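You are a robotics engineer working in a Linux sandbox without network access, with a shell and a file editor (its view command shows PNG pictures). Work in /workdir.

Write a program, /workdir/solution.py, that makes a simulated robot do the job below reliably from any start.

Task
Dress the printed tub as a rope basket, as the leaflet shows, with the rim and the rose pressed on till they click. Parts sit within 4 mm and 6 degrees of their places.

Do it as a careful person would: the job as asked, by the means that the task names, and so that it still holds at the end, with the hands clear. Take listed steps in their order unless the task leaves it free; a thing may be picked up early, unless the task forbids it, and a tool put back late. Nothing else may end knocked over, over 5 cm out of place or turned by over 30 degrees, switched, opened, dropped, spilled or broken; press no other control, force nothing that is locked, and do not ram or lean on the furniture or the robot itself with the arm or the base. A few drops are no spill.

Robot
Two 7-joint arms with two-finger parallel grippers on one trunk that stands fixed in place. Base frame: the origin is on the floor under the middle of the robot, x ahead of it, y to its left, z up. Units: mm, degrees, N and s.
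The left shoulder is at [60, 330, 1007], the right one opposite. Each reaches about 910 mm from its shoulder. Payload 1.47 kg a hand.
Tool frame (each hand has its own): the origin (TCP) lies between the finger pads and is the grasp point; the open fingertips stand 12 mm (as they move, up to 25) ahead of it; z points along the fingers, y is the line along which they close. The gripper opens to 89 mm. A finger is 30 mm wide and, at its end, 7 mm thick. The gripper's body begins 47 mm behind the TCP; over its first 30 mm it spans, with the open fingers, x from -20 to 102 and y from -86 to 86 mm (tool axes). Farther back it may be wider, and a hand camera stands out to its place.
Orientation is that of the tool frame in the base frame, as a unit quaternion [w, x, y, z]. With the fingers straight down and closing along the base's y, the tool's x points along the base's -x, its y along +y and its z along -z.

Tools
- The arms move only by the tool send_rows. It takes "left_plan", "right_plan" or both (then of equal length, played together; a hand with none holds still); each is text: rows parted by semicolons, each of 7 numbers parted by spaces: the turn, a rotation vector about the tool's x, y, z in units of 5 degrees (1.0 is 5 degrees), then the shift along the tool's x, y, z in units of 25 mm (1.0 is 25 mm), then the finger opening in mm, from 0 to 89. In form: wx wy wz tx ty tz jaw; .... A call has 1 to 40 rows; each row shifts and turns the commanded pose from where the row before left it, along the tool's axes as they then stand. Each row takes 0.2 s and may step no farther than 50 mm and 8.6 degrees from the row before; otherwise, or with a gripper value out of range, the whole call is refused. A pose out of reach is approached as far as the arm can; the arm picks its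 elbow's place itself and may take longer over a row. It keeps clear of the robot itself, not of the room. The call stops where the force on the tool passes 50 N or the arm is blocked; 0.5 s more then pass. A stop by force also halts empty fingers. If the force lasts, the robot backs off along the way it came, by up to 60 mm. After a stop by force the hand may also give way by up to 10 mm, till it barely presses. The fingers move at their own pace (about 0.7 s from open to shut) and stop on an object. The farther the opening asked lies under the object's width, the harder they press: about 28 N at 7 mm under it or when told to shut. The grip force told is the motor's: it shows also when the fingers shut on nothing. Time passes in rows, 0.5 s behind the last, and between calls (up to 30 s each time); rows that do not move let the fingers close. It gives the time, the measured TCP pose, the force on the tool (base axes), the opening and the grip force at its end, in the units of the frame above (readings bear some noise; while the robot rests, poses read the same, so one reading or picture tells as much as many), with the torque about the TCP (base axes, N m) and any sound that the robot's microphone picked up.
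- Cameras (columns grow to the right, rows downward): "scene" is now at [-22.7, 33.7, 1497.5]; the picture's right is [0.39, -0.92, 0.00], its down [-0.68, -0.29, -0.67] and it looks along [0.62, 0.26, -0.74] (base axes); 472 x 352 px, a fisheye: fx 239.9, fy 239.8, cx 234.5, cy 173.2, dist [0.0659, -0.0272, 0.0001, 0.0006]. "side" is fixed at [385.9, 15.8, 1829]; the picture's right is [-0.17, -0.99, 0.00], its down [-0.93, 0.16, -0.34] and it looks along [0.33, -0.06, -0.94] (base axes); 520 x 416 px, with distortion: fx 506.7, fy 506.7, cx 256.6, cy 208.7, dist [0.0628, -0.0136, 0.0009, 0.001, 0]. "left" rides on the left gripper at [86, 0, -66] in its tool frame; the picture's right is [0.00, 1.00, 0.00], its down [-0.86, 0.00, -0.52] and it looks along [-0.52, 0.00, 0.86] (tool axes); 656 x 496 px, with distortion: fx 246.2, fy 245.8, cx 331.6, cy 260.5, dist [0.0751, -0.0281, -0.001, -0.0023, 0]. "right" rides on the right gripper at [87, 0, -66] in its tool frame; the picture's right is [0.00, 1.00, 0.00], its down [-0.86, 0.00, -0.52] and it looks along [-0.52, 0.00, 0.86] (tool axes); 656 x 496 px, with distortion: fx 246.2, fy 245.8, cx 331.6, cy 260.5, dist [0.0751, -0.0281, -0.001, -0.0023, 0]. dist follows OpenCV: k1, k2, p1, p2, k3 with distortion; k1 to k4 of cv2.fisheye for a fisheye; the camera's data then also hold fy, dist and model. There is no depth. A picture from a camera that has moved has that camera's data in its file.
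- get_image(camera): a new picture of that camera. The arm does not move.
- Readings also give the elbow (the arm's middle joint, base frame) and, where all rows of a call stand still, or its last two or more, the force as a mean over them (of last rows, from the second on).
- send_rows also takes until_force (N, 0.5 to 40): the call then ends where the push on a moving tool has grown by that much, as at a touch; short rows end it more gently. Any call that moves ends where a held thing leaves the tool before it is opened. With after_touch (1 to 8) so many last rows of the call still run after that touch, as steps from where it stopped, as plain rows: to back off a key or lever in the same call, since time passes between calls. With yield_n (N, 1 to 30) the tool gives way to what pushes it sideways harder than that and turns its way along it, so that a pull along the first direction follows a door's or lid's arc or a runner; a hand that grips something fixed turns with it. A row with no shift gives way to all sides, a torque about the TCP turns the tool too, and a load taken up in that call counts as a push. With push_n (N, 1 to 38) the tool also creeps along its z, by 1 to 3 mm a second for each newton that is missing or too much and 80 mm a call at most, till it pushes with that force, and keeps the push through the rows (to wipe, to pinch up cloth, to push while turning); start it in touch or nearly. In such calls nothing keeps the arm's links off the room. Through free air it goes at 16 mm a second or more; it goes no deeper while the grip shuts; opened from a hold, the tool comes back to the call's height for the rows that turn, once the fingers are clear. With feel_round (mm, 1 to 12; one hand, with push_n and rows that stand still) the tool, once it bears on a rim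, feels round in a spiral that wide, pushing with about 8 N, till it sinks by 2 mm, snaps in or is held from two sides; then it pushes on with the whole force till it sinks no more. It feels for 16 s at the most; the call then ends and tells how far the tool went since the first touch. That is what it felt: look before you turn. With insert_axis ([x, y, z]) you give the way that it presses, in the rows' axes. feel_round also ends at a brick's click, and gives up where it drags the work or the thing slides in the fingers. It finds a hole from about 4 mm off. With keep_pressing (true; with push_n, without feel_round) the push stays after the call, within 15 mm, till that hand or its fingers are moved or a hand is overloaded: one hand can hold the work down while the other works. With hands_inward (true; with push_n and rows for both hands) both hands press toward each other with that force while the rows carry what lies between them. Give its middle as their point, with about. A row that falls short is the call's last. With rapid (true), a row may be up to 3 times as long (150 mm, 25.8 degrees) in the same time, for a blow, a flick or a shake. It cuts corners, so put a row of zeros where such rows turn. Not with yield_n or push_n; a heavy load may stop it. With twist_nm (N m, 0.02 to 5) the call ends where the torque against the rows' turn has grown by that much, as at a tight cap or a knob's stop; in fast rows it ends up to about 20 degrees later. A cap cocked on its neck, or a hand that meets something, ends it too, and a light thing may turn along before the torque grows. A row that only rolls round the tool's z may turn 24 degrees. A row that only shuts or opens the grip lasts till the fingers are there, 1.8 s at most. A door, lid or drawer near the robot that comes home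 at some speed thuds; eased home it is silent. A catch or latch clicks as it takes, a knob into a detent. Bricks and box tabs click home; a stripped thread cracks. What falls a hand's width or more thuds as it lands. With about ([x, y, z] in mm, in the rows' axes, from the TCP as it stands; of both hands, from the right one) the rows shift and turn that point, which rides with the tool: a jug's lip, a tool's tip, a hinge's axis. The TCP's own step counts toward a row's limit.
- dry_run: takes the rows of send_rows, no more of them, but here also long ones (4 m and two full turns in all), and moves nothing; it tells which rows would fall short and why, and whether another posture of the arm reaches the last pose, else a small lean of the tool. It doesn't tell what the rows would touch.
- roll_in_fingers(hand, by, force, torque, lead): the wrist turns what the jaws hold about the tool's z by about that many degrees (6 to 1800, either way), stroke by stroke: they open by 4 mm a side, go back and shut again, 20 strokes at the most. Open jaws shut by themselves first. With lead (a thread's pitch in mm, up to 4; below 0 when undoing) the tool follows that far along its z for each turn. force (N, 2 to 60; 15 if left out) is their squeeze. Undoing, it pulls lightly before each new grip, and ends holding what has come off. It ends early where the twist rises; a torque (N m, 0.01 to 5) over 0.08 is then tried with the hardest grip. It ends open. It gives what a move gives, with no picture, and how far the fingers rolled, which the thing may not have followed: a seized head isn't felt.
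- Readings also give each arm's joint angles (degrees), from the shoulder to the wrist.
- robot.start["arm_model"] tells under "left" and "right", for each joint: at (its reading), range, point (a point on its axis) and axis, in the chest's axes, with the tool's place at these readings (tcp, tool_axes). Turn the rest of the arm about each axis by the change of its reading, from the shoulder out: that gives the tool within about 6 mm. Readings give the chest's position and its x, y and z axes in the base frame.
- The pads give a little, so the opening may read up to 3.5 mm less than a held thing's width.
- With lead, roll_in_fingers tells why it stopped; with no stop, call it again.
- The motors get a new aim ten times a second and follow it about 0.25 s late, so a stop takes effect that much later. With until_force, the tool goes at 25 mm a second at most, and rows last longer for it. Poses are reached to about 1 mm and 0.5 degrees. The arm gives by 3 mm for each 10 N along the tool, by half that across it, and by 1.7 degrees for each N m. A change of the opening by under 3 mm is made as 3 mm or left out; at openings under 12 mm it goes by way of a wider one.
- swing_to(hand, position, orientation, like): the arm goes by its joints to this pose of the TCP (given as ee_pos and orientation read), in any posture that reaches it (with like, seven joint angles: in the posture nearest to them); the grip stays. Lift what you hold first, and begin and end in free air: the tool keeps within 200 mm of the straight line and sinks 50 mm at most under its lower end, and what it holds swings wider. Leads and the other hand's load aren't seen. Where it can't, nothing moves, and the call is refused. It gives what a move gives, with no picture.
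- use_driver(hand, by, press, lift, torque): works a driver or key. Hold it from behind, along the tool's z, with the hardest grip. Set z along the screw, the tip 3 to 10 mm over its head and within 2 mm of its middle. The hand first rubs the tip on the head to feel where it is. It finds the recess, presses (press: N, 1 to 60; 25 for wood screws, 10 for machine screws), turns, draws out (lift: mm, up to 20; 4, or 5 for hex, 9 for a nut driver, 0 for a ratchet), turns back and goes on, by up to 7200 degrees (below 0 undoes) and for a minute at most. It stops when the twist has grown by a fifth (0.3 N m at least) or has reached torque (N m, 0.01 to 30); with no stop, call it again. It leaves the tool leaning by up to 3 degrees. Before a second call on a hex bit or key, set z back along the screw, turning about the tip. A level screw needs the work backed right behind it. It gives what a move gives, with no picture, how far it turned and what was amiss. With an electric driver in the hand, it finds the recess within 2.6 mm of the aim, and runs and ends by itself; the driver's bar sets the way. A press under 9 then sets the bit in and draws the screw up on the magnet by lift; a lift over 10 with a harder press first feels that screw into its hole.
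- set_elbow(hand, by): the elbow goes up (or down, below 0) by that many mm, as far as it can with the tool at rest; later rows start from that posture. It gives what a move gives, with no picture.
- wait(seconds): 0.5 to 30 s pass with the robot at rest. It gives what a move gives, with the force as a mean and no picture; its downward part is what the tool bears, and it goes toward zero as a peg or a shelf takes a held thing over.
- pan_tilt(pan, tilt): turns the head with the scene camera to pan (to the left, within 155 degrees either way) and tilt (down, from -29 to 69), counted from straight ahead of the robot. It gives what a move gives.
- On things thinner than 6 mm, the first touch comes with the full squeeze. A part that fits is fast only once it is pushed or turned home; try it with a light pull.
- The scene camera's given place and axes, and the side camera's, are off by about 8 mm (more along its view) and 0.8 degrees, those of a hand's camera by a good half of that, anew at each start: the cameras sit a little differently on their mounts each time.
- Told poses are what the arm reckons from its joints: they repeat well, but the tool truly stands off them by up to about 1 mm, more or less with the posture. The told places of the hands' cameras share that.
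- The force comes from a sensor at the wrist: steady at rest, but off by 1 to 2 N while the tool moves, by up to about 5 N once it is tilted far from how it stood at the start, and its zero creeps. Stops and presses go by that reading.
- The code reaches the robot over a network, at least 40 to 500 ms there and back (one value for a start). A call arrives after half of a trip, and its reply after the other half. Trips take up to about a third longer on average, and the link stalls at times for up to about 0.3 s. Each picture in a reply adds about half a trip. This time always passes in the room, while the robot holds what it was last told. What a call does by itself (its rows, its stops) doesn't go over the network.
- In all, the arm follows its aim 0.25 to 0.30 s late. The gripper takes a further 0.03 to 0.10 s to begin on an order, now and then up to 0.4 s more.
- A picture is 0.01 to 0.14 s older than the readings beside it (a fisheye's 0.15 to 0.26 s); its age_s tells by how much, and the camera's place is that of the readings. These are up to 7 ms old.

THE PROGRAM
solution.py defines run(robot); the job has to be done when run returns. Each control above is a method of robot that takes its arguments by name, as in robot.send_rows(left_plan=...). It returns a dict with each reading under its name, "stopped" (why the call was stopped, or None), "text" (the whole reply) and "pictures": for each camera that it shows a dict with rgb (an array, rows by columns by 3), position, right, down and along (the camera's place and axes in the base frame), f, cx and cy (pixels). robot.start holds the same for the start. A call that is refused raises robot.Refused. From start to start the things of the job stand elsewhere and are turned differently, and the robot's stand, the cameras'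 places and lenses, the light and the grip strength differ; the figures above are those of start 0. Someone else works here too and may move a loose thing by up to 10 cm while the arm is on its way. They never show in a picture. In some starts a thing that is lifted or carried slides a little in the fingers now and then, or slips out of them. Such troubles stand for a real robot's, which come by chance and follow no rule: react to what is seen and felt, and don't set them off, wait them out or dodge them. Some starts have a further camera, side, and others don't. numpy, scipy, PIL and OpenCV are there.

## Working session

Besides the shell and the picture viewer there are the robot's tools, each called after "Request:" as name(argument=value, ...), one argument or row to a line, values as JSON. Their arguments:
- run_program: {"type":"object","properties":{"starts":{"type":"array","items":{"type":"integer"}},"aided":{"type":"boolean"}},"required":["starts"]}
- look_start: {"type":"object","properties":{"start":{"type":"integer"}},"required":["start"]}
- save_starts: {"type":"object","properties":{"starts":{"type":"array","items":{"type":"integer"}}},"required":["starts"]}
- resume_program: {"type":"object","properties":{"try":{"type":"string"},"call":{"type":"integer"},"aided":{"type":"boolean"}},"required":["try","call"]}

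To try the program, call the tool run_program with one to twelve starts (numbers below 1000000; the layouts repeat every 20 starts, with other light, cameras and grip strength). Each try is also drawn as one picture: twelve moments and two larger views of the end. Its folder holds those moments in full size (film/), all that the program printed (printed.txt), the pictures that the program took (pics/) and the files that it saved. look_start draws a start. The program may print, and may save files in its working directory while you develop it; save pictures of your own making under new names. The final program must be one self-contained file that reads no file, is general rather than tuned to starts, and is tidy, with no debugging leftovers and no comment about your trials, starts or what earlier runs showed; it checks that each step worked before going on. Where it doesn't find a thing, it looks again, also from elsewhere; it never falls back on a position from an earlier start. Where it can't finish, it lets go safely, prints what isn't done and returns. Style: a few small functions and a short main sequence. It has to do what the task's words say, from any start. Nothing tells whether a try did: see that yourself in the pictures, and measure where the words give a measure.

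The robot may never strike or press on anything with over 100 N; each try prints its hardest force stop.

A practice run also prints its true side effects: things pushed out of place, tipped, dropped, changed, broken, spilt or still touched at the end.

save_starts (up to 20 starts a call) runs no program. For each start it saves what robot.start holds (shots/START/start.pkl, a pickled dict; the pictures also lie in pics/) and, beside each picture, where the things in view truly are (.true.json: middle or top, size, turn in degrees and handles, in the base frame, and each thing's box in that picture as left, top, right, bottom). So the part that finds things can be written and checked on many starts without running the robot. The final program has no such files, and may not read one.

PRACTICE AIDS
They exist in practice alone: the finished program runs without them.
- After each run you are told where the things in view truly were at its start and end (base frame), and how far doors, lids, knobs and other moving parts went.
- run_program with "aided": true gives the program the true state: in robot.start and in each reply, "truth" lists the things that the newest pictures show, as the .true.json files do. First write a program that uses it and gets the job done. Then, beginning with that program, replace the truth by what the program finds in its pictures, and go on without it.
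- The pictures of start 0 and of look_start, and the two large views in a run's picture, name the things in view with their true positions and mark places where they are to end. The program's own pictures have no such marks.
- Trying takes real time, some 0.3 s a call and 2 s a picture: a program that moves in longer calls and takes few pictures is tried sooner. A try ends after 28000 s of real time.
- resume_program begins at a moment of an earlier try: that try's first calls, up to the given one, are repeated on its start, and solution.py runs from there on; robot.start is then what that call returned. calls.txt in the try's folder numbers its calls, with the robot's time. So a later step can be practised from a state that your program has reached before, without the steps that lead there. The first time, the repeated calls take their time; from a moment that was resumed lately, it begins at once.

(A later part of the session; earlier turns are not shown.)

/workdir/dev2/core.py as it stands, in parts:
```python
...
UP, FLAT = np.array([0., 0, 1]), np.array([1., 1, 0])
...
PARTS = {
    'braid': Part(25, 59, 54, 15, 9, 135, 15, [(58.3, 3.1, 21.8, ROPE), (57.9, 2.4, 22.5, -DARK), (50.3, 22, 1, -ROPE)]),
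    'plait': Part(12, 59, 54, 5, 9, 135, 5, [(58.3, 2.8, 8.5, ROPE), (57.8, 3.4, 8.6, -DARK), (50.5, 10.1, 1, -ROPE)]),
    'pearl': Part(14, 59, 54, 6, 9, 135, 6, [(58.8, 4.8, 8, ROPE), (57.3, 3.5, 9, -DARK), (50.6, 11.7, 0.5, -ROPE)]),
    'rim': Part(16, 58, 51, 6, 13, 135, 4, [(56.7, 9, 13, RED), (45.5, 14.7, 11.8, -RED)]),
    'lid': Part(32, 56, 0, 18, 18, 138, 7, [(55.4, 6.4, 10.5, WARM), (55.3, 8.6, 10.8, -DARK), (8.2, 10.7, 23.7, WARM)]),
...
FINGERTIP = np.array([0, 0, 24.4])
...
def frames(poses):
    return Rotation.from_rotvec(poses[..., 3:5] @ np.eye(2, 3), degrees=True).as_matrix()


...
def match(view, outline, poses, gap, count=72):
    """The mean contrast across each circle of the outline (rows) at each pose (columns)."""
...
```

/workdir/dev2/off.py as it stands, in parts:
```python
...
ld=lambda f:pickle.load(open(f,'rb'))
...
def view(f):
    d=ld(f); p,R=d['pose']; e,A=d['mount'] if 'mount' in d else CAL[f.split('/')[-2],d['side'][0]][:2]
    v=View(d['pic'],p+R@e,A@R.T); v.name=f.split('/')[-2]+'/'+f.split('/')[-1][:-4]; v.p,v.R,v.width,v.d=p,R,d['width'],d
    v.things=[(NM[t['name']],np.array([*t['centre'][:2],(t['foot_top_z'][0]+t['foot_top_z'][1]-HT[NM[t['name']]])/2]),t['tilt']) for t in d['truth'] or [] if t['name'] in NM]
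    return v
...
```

View /workdir/v/a.png

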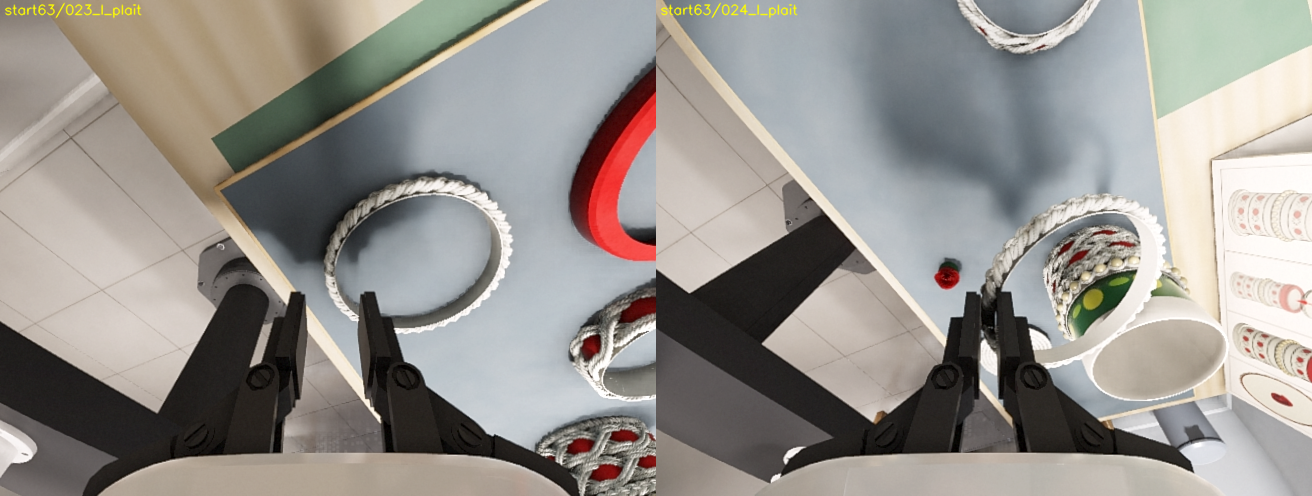

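```bash
cd /workdir/dev2; cat > t36.py <<'EOF'
from off import *
def droop(view, part, pivot, under, gap):
    poses = np.mgrid[-32:33:2, -32:33:2].reshape(2, -1).T @ np.eye(5)[3:]
    poses[:, :3] = pivot + frames(poses) @ (under - pivot)
    tilt=np.hypot(*poses[:,3:].T)
    s = match(view, part.outline, poses, gap).mean(0)
    return tilt[np.argmax(s)], s.max(), s[tilt<7].max(), s[tilt>=7].max()
R={}
for r in ['02[3-9]','03[123]','049','050']:
  for f in sorted(glob.glob('/workdir/runs/%s*/*.pkl'%r)):
    k=f.split('_')[-1][:-4]
    if k not in('braid','plait','pearl','rim','lid'): continue
    d=ld(f)
    if d['width']>19 or d['width']<4 or 'mount' not in d or d['pose'][0][2]<900: continue
    v=view(f); h=[t for t in v.things if t[0]==k and t[1][2]>865]
    if not h: continue
    h=h[0]; part=PARTS[k]; tip=v.p+v.R@FINGERTIP; dz=h[1][2]-(tip[2]-part.grip)
    if k=='lid':
        if abs(dz)>2.5 or h[2]>2: print(v.name,'dz %.1f tilt %d w %.1f'%(dz,h[2],v.width))
        continue
    y=v.R[:,1]*FLAT; y/=np.linalg.norm(y); y*=np.sign(y@(h[1]-tip)); under=tip+part.pinch*y-part.grip*UP
    res=droop(v,part,tip+3*UP,under,2)
    R.setdefault(k,[]).append(res)
    if abs(dz)>2.5 or 2<h[2]<178 or res[0]>5: print(v.name,'dz %.1f tilt %d w %.1f'%(dz,h[2],v.width),'seen',np.round(res,2).tolist())
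np.set_printoptions(precision=2)
for k,e in R.items(): e=np.array(e); print(k,len(e),np.median(e,0),'least margin',np.sort(e[:,2]-e[:,3])[:8])
EOF
python t36.py
```

```text
023_start0/012_l_braid dz 0.3 tilt 0 w 8.8 seen [18.11, 0.12, 0.03, 0.12]
023_start0/016_l_plait dz -6.0 tilt 7 w 9.2 seen [6.32, 0.08, 0.08, 0.08]
023_start0/028_l_braid dz 1.6 tilt 0 w 8.8 seen [18.44, 0.09, 0.04, 0.09]
023_start0/032_l_rim dz 1.3 tilt 3 w 13.2 seen [2.0, 0.5, 0.5, 0.38]
023_start2/008_l_braid dz 0.6 tilt 0 w 8.8 seen [18.44, 0.1, 0.05, 0.1]
023_start2/019_l_plait dz 0.2 tilt 0 w 8.8 seen [26.0, 0.09, 0.04, 0.09]
023_start2/035_l_braid dz -0.5 tilt 1 w 8.5 seen [26.0, 0.11, 0.07, 0.11]
023_start4/008_r_braid dz -0.2 tilt 0 w 8.8 seen [24.74, 0.14, 0.12, 0.14]
023_start4/015_l_braid dz 0.1 tilt 0 w 8.8 seen [26.0, 0.08, 0.04, 0.08]
023_start4/019_l_plait dz -0.5 tilt 0 w 8.8 seen [30.0, 0.06, 0.0, 0.06]
023_start4/026_r_pearl dz 2.4 tilt 0 w 8.4 seen [19.7, 0.14, 0.12, 0.14]
023_start4/034_l_braid dz 0.3 tilt 1 w 8.4 seen [26.0, 0.07, 0.03, 0.07]
023_start5/008_l_braid dz -0.1 tilt 0 w 8.4 seen [17.09, 0.1, 0.03, 0.1]
023_start5/024_l_plait dz 2.3 tilt 0 w 8.4 seen [28.07, 0.12, 0.03, 0.12]
023_start5/031_l_braid dz -0.9 tilt 1 w 8.7 seen [32.0, 0.09, 0.04, 0.09]
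023_start8/008_l_braid dz -0.0 tilt 0 w 8.8 seen [22.36, 0.09, 0.06, 0.09]
023_start8/016_l_plait dz -0.2 tilt 1 w 8.8 seen [27.86, 0.09, 0.02, 0.09]
023_start9/008_l_braid dz 0.1 tilt 0 w 8.8 seen [18.44, 0.12, 0.08, 0.12]
023_start9/012_l_braid dz 1.2 tilt 0 w 8.8 seen [28.07, 0.1, 0.09, 0.1]
023_start9/019_l_plait dz -0.4 tilt 0 w 8.8 seen [32.98, 0.11, 0.08, 0.11]
031_start10/016_l_braid dz -0.2 tilt 0 w 8.8 seen [18.44, 0.1, 0.08, 0.1]
031_start10/020_l_plait dz -0.0 tilt 1 w 8.8 seen [12.65, 0.06, 0.03, 0.06]
031_start10/036_l_braid dz -0.2 tilt 0 w 8.8 seen [38.21, 0.07, 0.06, 0.07]
031_start11/011_l_braid dz 0.6 tilt 0 w 8.8 seen [26.91, 0.12, 0.09, 0.12]
031_start11/015_l_braid dz -0.8 tilt 1 w 8.8 seen [41.23, 0.11, 0.08, 0.11]
031_start11/019_l_plait dz -0.2 tilt 0 w 8.8 seen [31.11, 0.08, 0.03, 0.08]
031_start12/008_l_braid dz -0.9 tilt 0 w 8.7 seen [18.11, 0.1, 0.05, 0.1]
031_start12/016_l_plait dz -0.8 tilt 0 w 8.7 seen [26.0, 0.08, 0.05, 0.08]
031_start12/028_l_braid dz -0.9 tilt 0 w 8.7 seen [43.86, 0.07, 0.06, 0.07]
031_start13/019_l_plait dz 0.2 tilt 0 w 8.9 seen [22.8, 0.08, 0.05, 0.08]
031_start14/012_l_braid dz -0.6 tilt 0 w 8.8 seen [24.17, 0.1, 0.07, 0.1]
031_start14/016_r_plait dz 3.1 tilt 0 w 8.8 seen [2.0, 0.22, 0.22, 0.13]
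031_start14/020_r_pearl dz 3.3 tilt 0 w 8.8 seen [2.0, 0.27, 0.27, 0.16]
031_start14/024_l_plait dz -0.5 tilt 0 w 8.8 seen [29.73, 0.09, 0.07, 0.09]
031_start14/025_l_plait dz -0.4 tilt 0 w 8.8 seen [28.07, 0.07, 0.04, 0.07]
031_start14/026_l_plait dz -0.3 tilt 0 w 8.8 seen [28.64, 0.09, 0.07, 0.09]
031_start14/027_l_plait dz -0.5 tilt 0 w 8.8 seen [20.88, 0.07, 0.06, 0.07]
031_start14/029_l_plait dz -0.7 tilt 0 w 8.8 seen [22.8, 0.09, 0.05, 0.09]
031_start14/033_l_plait dz -0.2 tilt 0 w 8.8 seen [30.59, 0.1, 0.07, 0.1]
031_start14/041_l_braid dz -0.3 tilt 0 w 8.8 seen [25.06, 0.09, 0.08, 0.09]
031_start16/012_l_braid dz 1.3 tilt 0 w 8.7 seen [22.09, 0.09, 0.03, 0.09]
031_start17/015_l_braid dz 1.0 tilt 1 w 8.6 seen [28.28, 0.09, 0.08, 0.09]
031_start17/019_l_plait dz 0.4 tilt 0 w 8.6 seen [25.3, 0.09, 0.03, 0.09]
031_start17/031_l_braid dz 0.6 tilt 0 w 8.6 seen [28.07, 0.09, 0.05, 0.09]
031_start18/012_l_braid dz -0.5 tilt 0 w 8.8 seen [24.74, 0.11, 0.05, 0.11]
031_start18/016_l_plait dz -1.2 tilt 0 w 8.8 seen [28.64, 0.09, 0.03, 0.09]
031_start18/028_l_braid dz -0.1 tilt 0 w 8.8 seen [26.31, 0.08, 0.03, 0.08]
031_start19/012_l_braid dz 0.9 tilt 1 w 8.8 seen [26.68, 0.09, 0.04, 0.09]
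031_start19/030_l_plait dz -0.1 tilt 1 w 8.4 seen [32.25, 0.1, 0.03, 0.1]
031_start19/034_l_braid dz 1.0 tilt 0 w 8.8 seen [25.06, 0.09, 0.06, 0.09]
032_start14/012_l_braid dz 0.2 tilt 0 w 8.8 seen [18.97, 0.14, 0.06, 0.14]
032_start14/024_l_plait dz -1.0 tilt 0 w 8.8 seen [22.8, 0.09, 0.07, 0.09]
032_start14/028_l_braid dz -0.5 tilt 0 w 8.8 seen [18.44, 0.14, 0.11, 0.14]
032_start15/012_l_braid dz -0.8 tilt 0 w 8.4 seen [28.07, 0.1, 0.07, 0.1]
032_start15/024_l_plait dz -0.4 tilt 0 w 8.4 seen [22.8, 0.11, 0.08, 0.11]
032_start15/028_l_braid dz -4.4 tilt 3 w 8.8 seen [4.47, 0.16, 0.16, 0.1]
032_start16/012_l_braid dz -0.9 tilt 0 w 8.7 seen [22.09, 0.1, 0.03, 0.1]
032_start16/027_l_plait dz 0.4 tilt 0 w 8.7 seen [32.31, 0.1, 0.03, 0.1]
032_start16/039_l_braid dz -0.3 tilt 0 w 8.7 seen [20.88, 0.09, 0.03, 0.09]
032_start22/012_l_braid dz -0.2 tilt 0 w 8.3 seen [28.28, 0.11, 0.06, 0.11]
032_start22/016_l_plait dz 2.1 tilt 0 w 8.3 seen [31.05, 0.09, 0.06, 0.09]
032_start22/028_l_braid dz 0.6 tilt 0 w 8.8 seen [18.97, 0.08, 0.02, 0.08]
032_start22/032_l_rim dz 3.0 tilt 6 w 13.1 seen [6.0, 0.48, 0.48, 0.41]
032_start22/039_r_lid dz -5.0 tilt 1 w 17.6
032_start22/040_r_lid dz -4.7 tilt 0 w 17.6
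032_start22/041_r_lid dz -5.0 tilt 0 w 17.6
032_start22/042_r_lid dz -4.8 tilt 0 w 17.6
032_start22/043_r_lid dz -5.1 tilt 0 w 17.6
032_start22/044_r_lid dz -4.9 tilt 0 w 17.6
032_start24/011_l_braid dz 1.7 tilt 1 w 8.8 seen [26.08, 0.12, 0.08, 0.12]
032_start24/027_l_plait dz 0.2 tilt 0 w 8.3 seen [7.21, 0.07, 0.07, 0.07]
032_start25/008_r_braid dz -0.6 tilt 1 w 8.8 seen [22.36, 0.14, 0.12, 0.14]
032_start25/012_l_braid dz 1.9 tilt 1 w 8.4 seen [25.3, 0.1, 0.04, 0.1]
032_start25/024_l_plait dz 1.0 tilt 0 w 8.4 seen [25.3, 0.1, 0.06, 0.1]
032_start25/028_l_braid dz -3.7 tilt 2 w 8.8 seen [26.0, 0.13, 0.1, 0.13]
032_start28/027_l_plait dz 8.0 tilt 0 w 8.4 seen [32.06, 0.09, 0.07, 0.09]
032_start29/008_l_braid dz 1.0 tilt 0 w 8.4 seen [18.11, 0.1, 0.06, 0.1]
032_start29/012_l_braid dz -0.6 tilt 0 w 8.7 seen [26.08, 0.1, 0.05, 0.1]
032_start29/016_l_plait dz -0.7 tilt 1 w 8.7 seen [30.53, 0.08, 0.03, 0.08]
032_start33/011_l_braid dz 0.7 tilt 1 w 8.5 seen [34.93, 0.1, 0.01, 0.1]
032_start33/019_l_plait dz 0.1 tilt 1 w 8.5 seen [21.26, 0.09, -0.0, 0.09]
032_start33/031_l_braid dz -0.8 tilt 3 w 8.8 seen [16.49, 0.09, 0.06, 0.09]
032_start39/016_l_braid dz -1.2 tilt 0 w 8.8 seen [21.54, 0.11, 0.06, 0.11]
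032_start39/020_l_plait dz -0.6 tilt 0 w 8.8 seen [31.62, 0.11, 0.06, 0.11]
032_start39/039_l_braid dz -2.3 tilt 1 w 8.8 seen [21.54, 0.12, 0.06, 0.12]
033_start33/008_l_braid dz 0.4 tilt 1 w 8.8 seen [21.54, 0.1, 0.05, 0.1]
033_start33/012_l_braid dz -0.6 tilt 1 w 8.8 seen [20.88, 0.1, 0.07, 0.1]
033_start33/016_l_plait dz 0.8 tilt 0 w 8.8 seen [26.0, 0.11, 0.0, 0.11]
033_start40/012_l_braid dz 0.7 tilt 1 w 8.9 seen [22.36, 0.1, 0.08, 0.1]
033_start40/024_l_plait dz 1.1 tilt 0 w 8.9 seen [25.3, 0.08, 0.05, 0.08]
033_start40/028_l_braid dz 0.6 tilt 1 w 8.4 seen [22.36, 0.07, 0.04, 0.07]
033_start41/008_r_braid dz 2.9 tilt 0 w 8.8 seen [2.0, 0.15, 0.15, 0.12]
033_start41/012_l_braid dz -0.3 tilt 0 w 8.4 seen [26.0, 0.11, 0.06, 0.11]
033_start41/024_l_plait dz 0.2 tilt 0 w 8.8 seen [30.53, 0.07, 0.03, 0.07]
033_start41/028_l_braid dz 0.1 tilt 0 w 8.8 seen [26.0, 0.11, 0.05, 0.11]
033_start41/032_l_rim dz -0.6 tilt 3 w 13.2 seen [0.0, 0.43, 0.43, 0.33]
033_start43/008_l_braid dz -0.5 tilt 0 w 8.7 seen [18.97, 0.1, 0.07, 0.1]
033_start43/012_l_braid dz 0.5 tilt 0 w 8.7 seen [8.94, 0.1, 0.07, 0.1]
033_start43/019_l_plait dz 1.0 tilt 0 w 8.7 seen [26.0, 0.1, 0.03, 0.1]
033_start44/012_l_braid dz 0.5 tilt 0 w 8.8 seen [24.74, 0.11, 0.08, 0.11]
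033_start44/020_r_pearl dz 0.8 tilt 0 w 8.8 seen [22.36, 0.14, 0.14, 0.14]
033_start44/028_l_braid dz -0.4 tilt 0 w 8.8 seen [26.31, 0.06, 0.05, 0.06]
033_start44/032_l_rim dz 0.8 tilt 2 w 13.2 seen [6.32, 0.44, 0.44, 0.32]
033_start45/012_l_braid dz 0.2 tilt 1 w 8.8 seen [25.06, 0.09, 0.03, 0.09]
033_start45/024_l_plait dz 0.3 tilt 0 w 8.8 seen [31.62, 0.06, 0.03, 0.06]
033_start45/028_l_braid dz 0.6 tilt 0 w 8.8 seen [21.54, 0.07, 0.03, 0.07]
033_start46/011_l_braid dz -1.5 tilt 0 w 8.8 seen [20.88, 0.12, 0.05, 0.12]
033_start46/018_l_plait dz -1.1 tilt 1 w 8.8 seen [25.3, 0.13, 0.09, 0.13]
033_start46/026_r_plait dz 2.8 tilt 1 w 8.5 seen [2.0, 0.21, 0.21, 0.15]
033_start46/030_l_braid dz 0.1 tilt 0 w 8.8 seen [26.08, 0.08, 0.06, 0.08]
033_start46/034_l_rim dz 2.5 tilt 4 w 13.1 seen [4.47, 0.46, 0.46, 0.42]
033_start47/012_l_braid dz 0.5 tilt 0 w 8.5 seen [26.0, 0.1, 0.06, 0.1]
033_start47/016_l_plait dz 0.3 tilt 0 w 8.9 seen [28.07, 0.08, 0.0, 0.08]
033_start47/028_l_braid dz 0.1 tilt 0 w 8.5 seen [20.4, 0.08, 0.04, 0.08]
033_start48/012_l_braid dz -0.6 tilt 0 w 8.9 seen [26.68, 0.1, 0.01, 0.1]
033_start48/016_l_plait dz -0.7 tilt 0 w 8.9 seen [30.07, 0.07, 0.02, 0.07]
033_start48/031_l_braid dz -1.0 tilt 1 w 8.2 seen [26.83, 0.09, 0.0, 0.09]
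033_start49/008_l_braid dz 0.5 tilt 0 w 8.7 seen [26.08, 0.1, 0.06, 0.1]
033_start49/012_l_braid dz 1.1 tilt 0 w 8.7 seen [26.08, 0.1, 0.08, 0.1]
033_start49/028_l_plait dz 1.3 tilt 0 w 8.7 seen [27.2, 0.09, 0.06, 0.09]
049_start50/008_l_braid dz -0.6 tilt 1 w 8.8 seen [24.08, 0.11, 0.06, 0.11]
049_start50/012_l_braid dz 0.8 tilt 1 w 8.4 seen [26.08, 0.11, 0.06, 0.11]
049_start50/016_l_plait dz 0.8 tilt 0 w 8.4 seen [36.72, 0.07, 0.04, 0.07]
049_start50/028_r_plait dz 1.2 tilt 0 w 8.8 seen [31.3, 0.1, 0.09, 0.1]
049_start50/036_r_braid dz -3.5 tilt 2 w 8.8 seen [4.0, 0.1, 0.1, 0.1]
049_start51/008_r_braid dz 0.3 tilt 0 w 8.8 seen [24.08, 0.15, 0.15, 0.15]
049_start51/012_l_braid dz -0.8 tilt 0 w 8.8 seen [21.54, 0.13, 0.05, 0.13]
049_start51/031_l_plait dz 0.6 tilt 0 w 8.8 seen [26.0, 0.1, 0.06, 0.1]
049_start51/035_l_braid dz 1.0 tilt 0 w 8.8 seen [21.54, 0.13, 0.03, 0.13]
049_start52/008_l_braid dz -0.2 tilt 0 w 8.8 seen [31.05, 0.13, 0.05, 0.13]
049_start52/016_l_plait dz 1.2 tilt 0 w 8.8 seen [31.11, 0.1, 0.03, 0.1]
049_start52/028_l_braid dz -0.9 tilt 0 w 8.8 seen [29.73, 0.11, 0.1, 0.11]
049_start53/019_l_plait dz 0.5 tilt 0 w 8.7 seen [22.36, 0.08, 0.06, 0.08]
049_start53/027_r_plait dz 1.1 tilt 0 w 8.7 seen [6.32, 0.12, 0.12, 0.12]
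049_start53/031_l_braid dz 1.4 tilt 0 w 8.7 seen [23.32, 0.08, 0.08, 0.08]
049_start54/012_l_braid dz -0.6 tilt 0 w 8.8 seen [26.08, 0.12, 0.08, 0.12]
049_start54/020_r_pearl dz -0.4 tilt 0 w 8.8 seen [20.4, 0.16, 0.15, 0.16]
049_start54/024_l_plait dz -0.3 tilt 0 w 8.8 seen [20.1, 0.08, 0.07, 0.08]
049_start54/028_l_braid dz -0.4 tilt 0 w 8.4 seen [26.08, 0.12, 0.08, 0.12]
049_start55/012_l_braid dz -1.2 tilt 0 w 9.0 seen [27.2, 0.09, 0.04, 0.09]
049_start55/024_l_plait dz -2.4 tilt 1 w 8.3 seen [32.31, 0.06, 0.05, 0.06]
049_start55/028_l_braid dz -1.3 tilt 0 w 8.3 seen [27.2, 0.09, 0.03, 0.09]
049_start56/012_l_braid dz -0.7 tilt 1 w 9.0 seen [21.54, 0.1, 0.09, 0.1]
049_start56/016_r_plait dz -0.4 tilt 0 w 9.0 seen [16.12, 0.13, 0.12, 0.13]
049_start56/024_l_plait dz -0.6 tilt 0 w 9.0 seen [20.0, 0.1, 0.09, 0.1]
049_start56/028_l_braid dz -0.4 tilt 0 w 9.0 seen [25.06, 0.1, 0.09, 0.1]
049_start57/008_r_braid dz -0.0 tilt 1 w 8.7 seen [20.1, 0.09, 0.08, 0.09]
049_start57/012_l_braid dz -0.8 tilt 1 w 8.7 seen [25.46, 0.1, 0.1, 0.1]
049_start57/016_l_braid dz -0.6 tilt 0 w 8.7 seen [8.94, 0.11, 0.1, 0.11]
049_start57/020_l_plait dz 0.3 tilt 0 w 8.7 seen [32.25, 0.13, 0.06, 0.13]
049_start57/024_r_pearl dz 0.2 tilt 0 w 8.7 seen [20.1, 0.14, 0.13, 0.14]
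049_start57/035_l_braid dz 0.9 tilt 0 w 8.7 seen [7.21, 0.12, 0.09, 0.12]
049_start58/018_l_braid dz -3.8 tilt 2 w 8.8 seen [18.44, 0.1, 0.08, 0.1]
049_start58/030_l_plait dz 1.0 tilt 1 w 8.8 seen [30.0, 0.12, 0.06, 0.12]
049_start58/034_l_braid dz 1.1 tilt 0 w 8.8 seen [18.97, 0.1, 0.06, 0.1]
049_start58/045_l_rim dz 2.2 tilt 3 w 13.3 seen [6.32, 0.45, 0.45, 0.35]
049_start59/008_l_braid dz -0.5 tilt 1 w 8.7 seen [34.18, 0.1, 0.02, 0.1]
049_start59/012_l_braid dz 0.8 tilt 1 w 8.7 seen [34.18, 0.1, 0.03, 0.1]
049_start59/016_l_plait dz -0.2 tilt 0 w 8.7 seen [33.53, 0.09, 0.02, 0.09]
050_start60/008_r_braid dz -1.0 tilt 0 w 8.7 seen [22.36, 0.14, 0.13, 0.14]
050_start60/012_l_braid dz -0.2 tilt 1 w 8.7 seen [25.06, 0.11, 0.05, 0.11]
050_start60/016_r_plait dz 0.8 tilt 0 w 8.7 seen [22.36, 0.11, 0.1, 0.11]
050_start60/020_r_pearl dz 1.6 tilt 0 w 8.7 seen [20.4, 0.16, 0.15, 0.16]
050_start60/031_l_braid dz 1.2 tilt 0 w 8.7 seen [25.06, 0.11, 0.07, 0.11]
050_start61/012_l_braid dz -0.0 tilt 1 w 8.6 seen [28.0, 0.1, 0.05, 0.1]
050_start61/024_l_plait dz -0.3 tilt 0 w 8.6 seen [8.25, 0.08, 0.03, 0.08]
050_start61/028_l_braid dz 0.3 tilt 0 w 8.6 seen [13.42, 0.08, 0.05, 0.08]
050_start63/012_l_braid dz 1.1 tilt 0 w 8.8 seen [7.21, 0.07, 0.06, 0.07]
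050_start63/016_r_plait dz 1.1 tilt 0 w 8.8 seen [14.14, 0.11, 0.11, 0.11]
050_start63/024_l_plait dz -18.9 tilt 18 w 9.2 seen [19.7, 0.16, 0.01, 0.16]
050_start63/025_l_plait dz -18.5 tilt 18 w 9.2 seen [19.7, 0.12, 0.0, 0.12]
050_start63/026_l_plait dz -19.3 tilt 18 w 9.2 seen [18.97, 0.14, 0.01, 0.14]
050_start63/027_l_plait dz -18.2 tilt 17 w 9.2 seen [17.89, 0.16, -0.01, 0.16]
050_start63/028_l_plait dz -19.1 tilt 18 w 9.2 seen [19.7, 0.14, -0.02, 0.14]
050_start64/012_l_braid dz 0.4 tilt 0 w 8.8 seen [18.97, 0.13, 0.06, 0.13]
050_start64/024_l_plait dz 0.4 tilt 0 w 8.8 seen [26.0, 0.11, 0.03, 0.11]
050_start64/028_l_braid dz -0.5 tilt 0 w 8.8 seen [18.44, 0.1, 0.05, 0.1]
050_start65/008_r_braid dz -1.2 tilt 1 w 8.8 seen [18.97, 0.14, 0.12, 0.14]
050_start65/012_l_braid dz -0.0 tilt 1 w 8.4 seen [34.93, 0.08, 0.0, 0.08]
050_start65/027_l_plait dz 6.6 tilt 0 w 8.4 seen [28.07, 0.07, 0.02, 0.07]
050_start65/031_l_braid dz 0.7 tilt 0 w 8.8 seen [25.06, 0.08, 0.03, 0.08]
050_start65/035_l_rim dz -0.5 tilt 1 w 13.2 seen [6.0, 0.45, 0.45, 0.38]
050_start66/008_r_braid dz 3.0 tilt 0 w 8.8 seen [18.11, 0.12, 0.11, 0.12]
050_start66/012_l_braid dz -0.7 tilt 0 w 8.8 seen [25.3, 0.11, 0.04, 0.11]
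050_start66/016_r_plait dz -0.3 tilt 0 w 8.8 seen [22.8, 0.12, 0.11, 0.12]
050_start66/020_r_pearl dz -0.6 tilt 0 w 8.8 seen [20.4, 0.15, 0.15, 0.15]
050_start66/024_l_plait dz -0.1 tilt 0 w 8.8 seen [32.25, 0.1, 0.04, 0.1]
050_start66/028_l_braid dz -0.6 tilt 0 w 8.8 seen [8.94, 0.09, 0.06, 0.09]
050_start67/012_l_braid dz -0.0 tilt 0 w 8.8 seen [24.08, 0.08, 0.07, 0.08]
050_start67/016_l_plait dz 0.7 tilt 0 w 8.8 seen [32.56, 0.1, 0.02, 0.1]
050_start67/032_l_braid dz 0.7 tilt 0 w 8.8 seen [8.94, 0.09, 0.08, 0.09]
050_start68/008_r_braid dz 4.2 tilt 0 w 8.9 seen [2.83, 0.15, 0.15, 0.13]
050_start68/009_r_braid dz 3.9 tilt 0 w 8.9 seen [26.68, 0.17, 0.12, 0.17]
050_start68/010_r_braid dz 3.9 tilt 0 w 8.9 seen [28.64, 0.15, 0.13, 0.15]
050_start68/011_r_braid dz 4.2 tilt 0 w 8.9 seen [26.68, 0.15, 0.13, 0.15]
050_start68/012_r_braid dz 4.0 tilt 0 w 8.9 seen [30.46, 0.13, 0.12, 0.13]
050_start68/013_r_braid dz 4.2 tilt 0 w 8.9 seen [31.3, 0.12, 0.12, 0.12]
050_start68/017_l_braid dz 0.4 tilt 0 w 8.9 seen [25.46, 0.09, 0.09, 0.09]
050_start68/029_l_plait dz 0.3 tilt 0 w 8.9 seen [27.86, 0.08, 0.06, 0.08]
050_start68/033_l_braid dz 0.2 tilt 0 w 8.9 seen [5.66, 0.12, 0.12, 0.09]
050_start69/008_l_braid dz 1.8 tilt 1 w 8.8 seen [18.44, 0.1, 0.03, 0.1]
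050_start69/020_r_plait dz 0.7 tilt 0 w 8.8 seen [22.36, 0.13, 0.12, 0.13]
050_start69/028_l_plait dz 0.9 tilt 0 w 8.8 seen [18.87, 0.08, 0.01, 0.08]
050_start69/032_l_braid dz 0.1 tilt 1 w 8.8 seen [42.52, 0.09, 0.03, 0.09]
braid 169 [18.97  0.11  0.08  0.11] least margin [-0.1  -0.08 -0.08 -0.08 -0.08 -0.08 -0.08 -0.08]
plait 119 [17.89  0.12  0.08  0.11] least margin [-0.17 -0.16 -0.15 -0.13 -0.12 -0.11 -0.09 -0.08]
pearl 55 [2.   0.2  0.2  0.16] least margin [-0.02 -0.01 -0.01 -0.01 -0.01 -0.    0.    0.  ]
rim 53 [2.   0.51 0.51 0.36] least margin [0.04 0.07 0.07 0.08 0.09 0.09 0.09 0.1 ]
```

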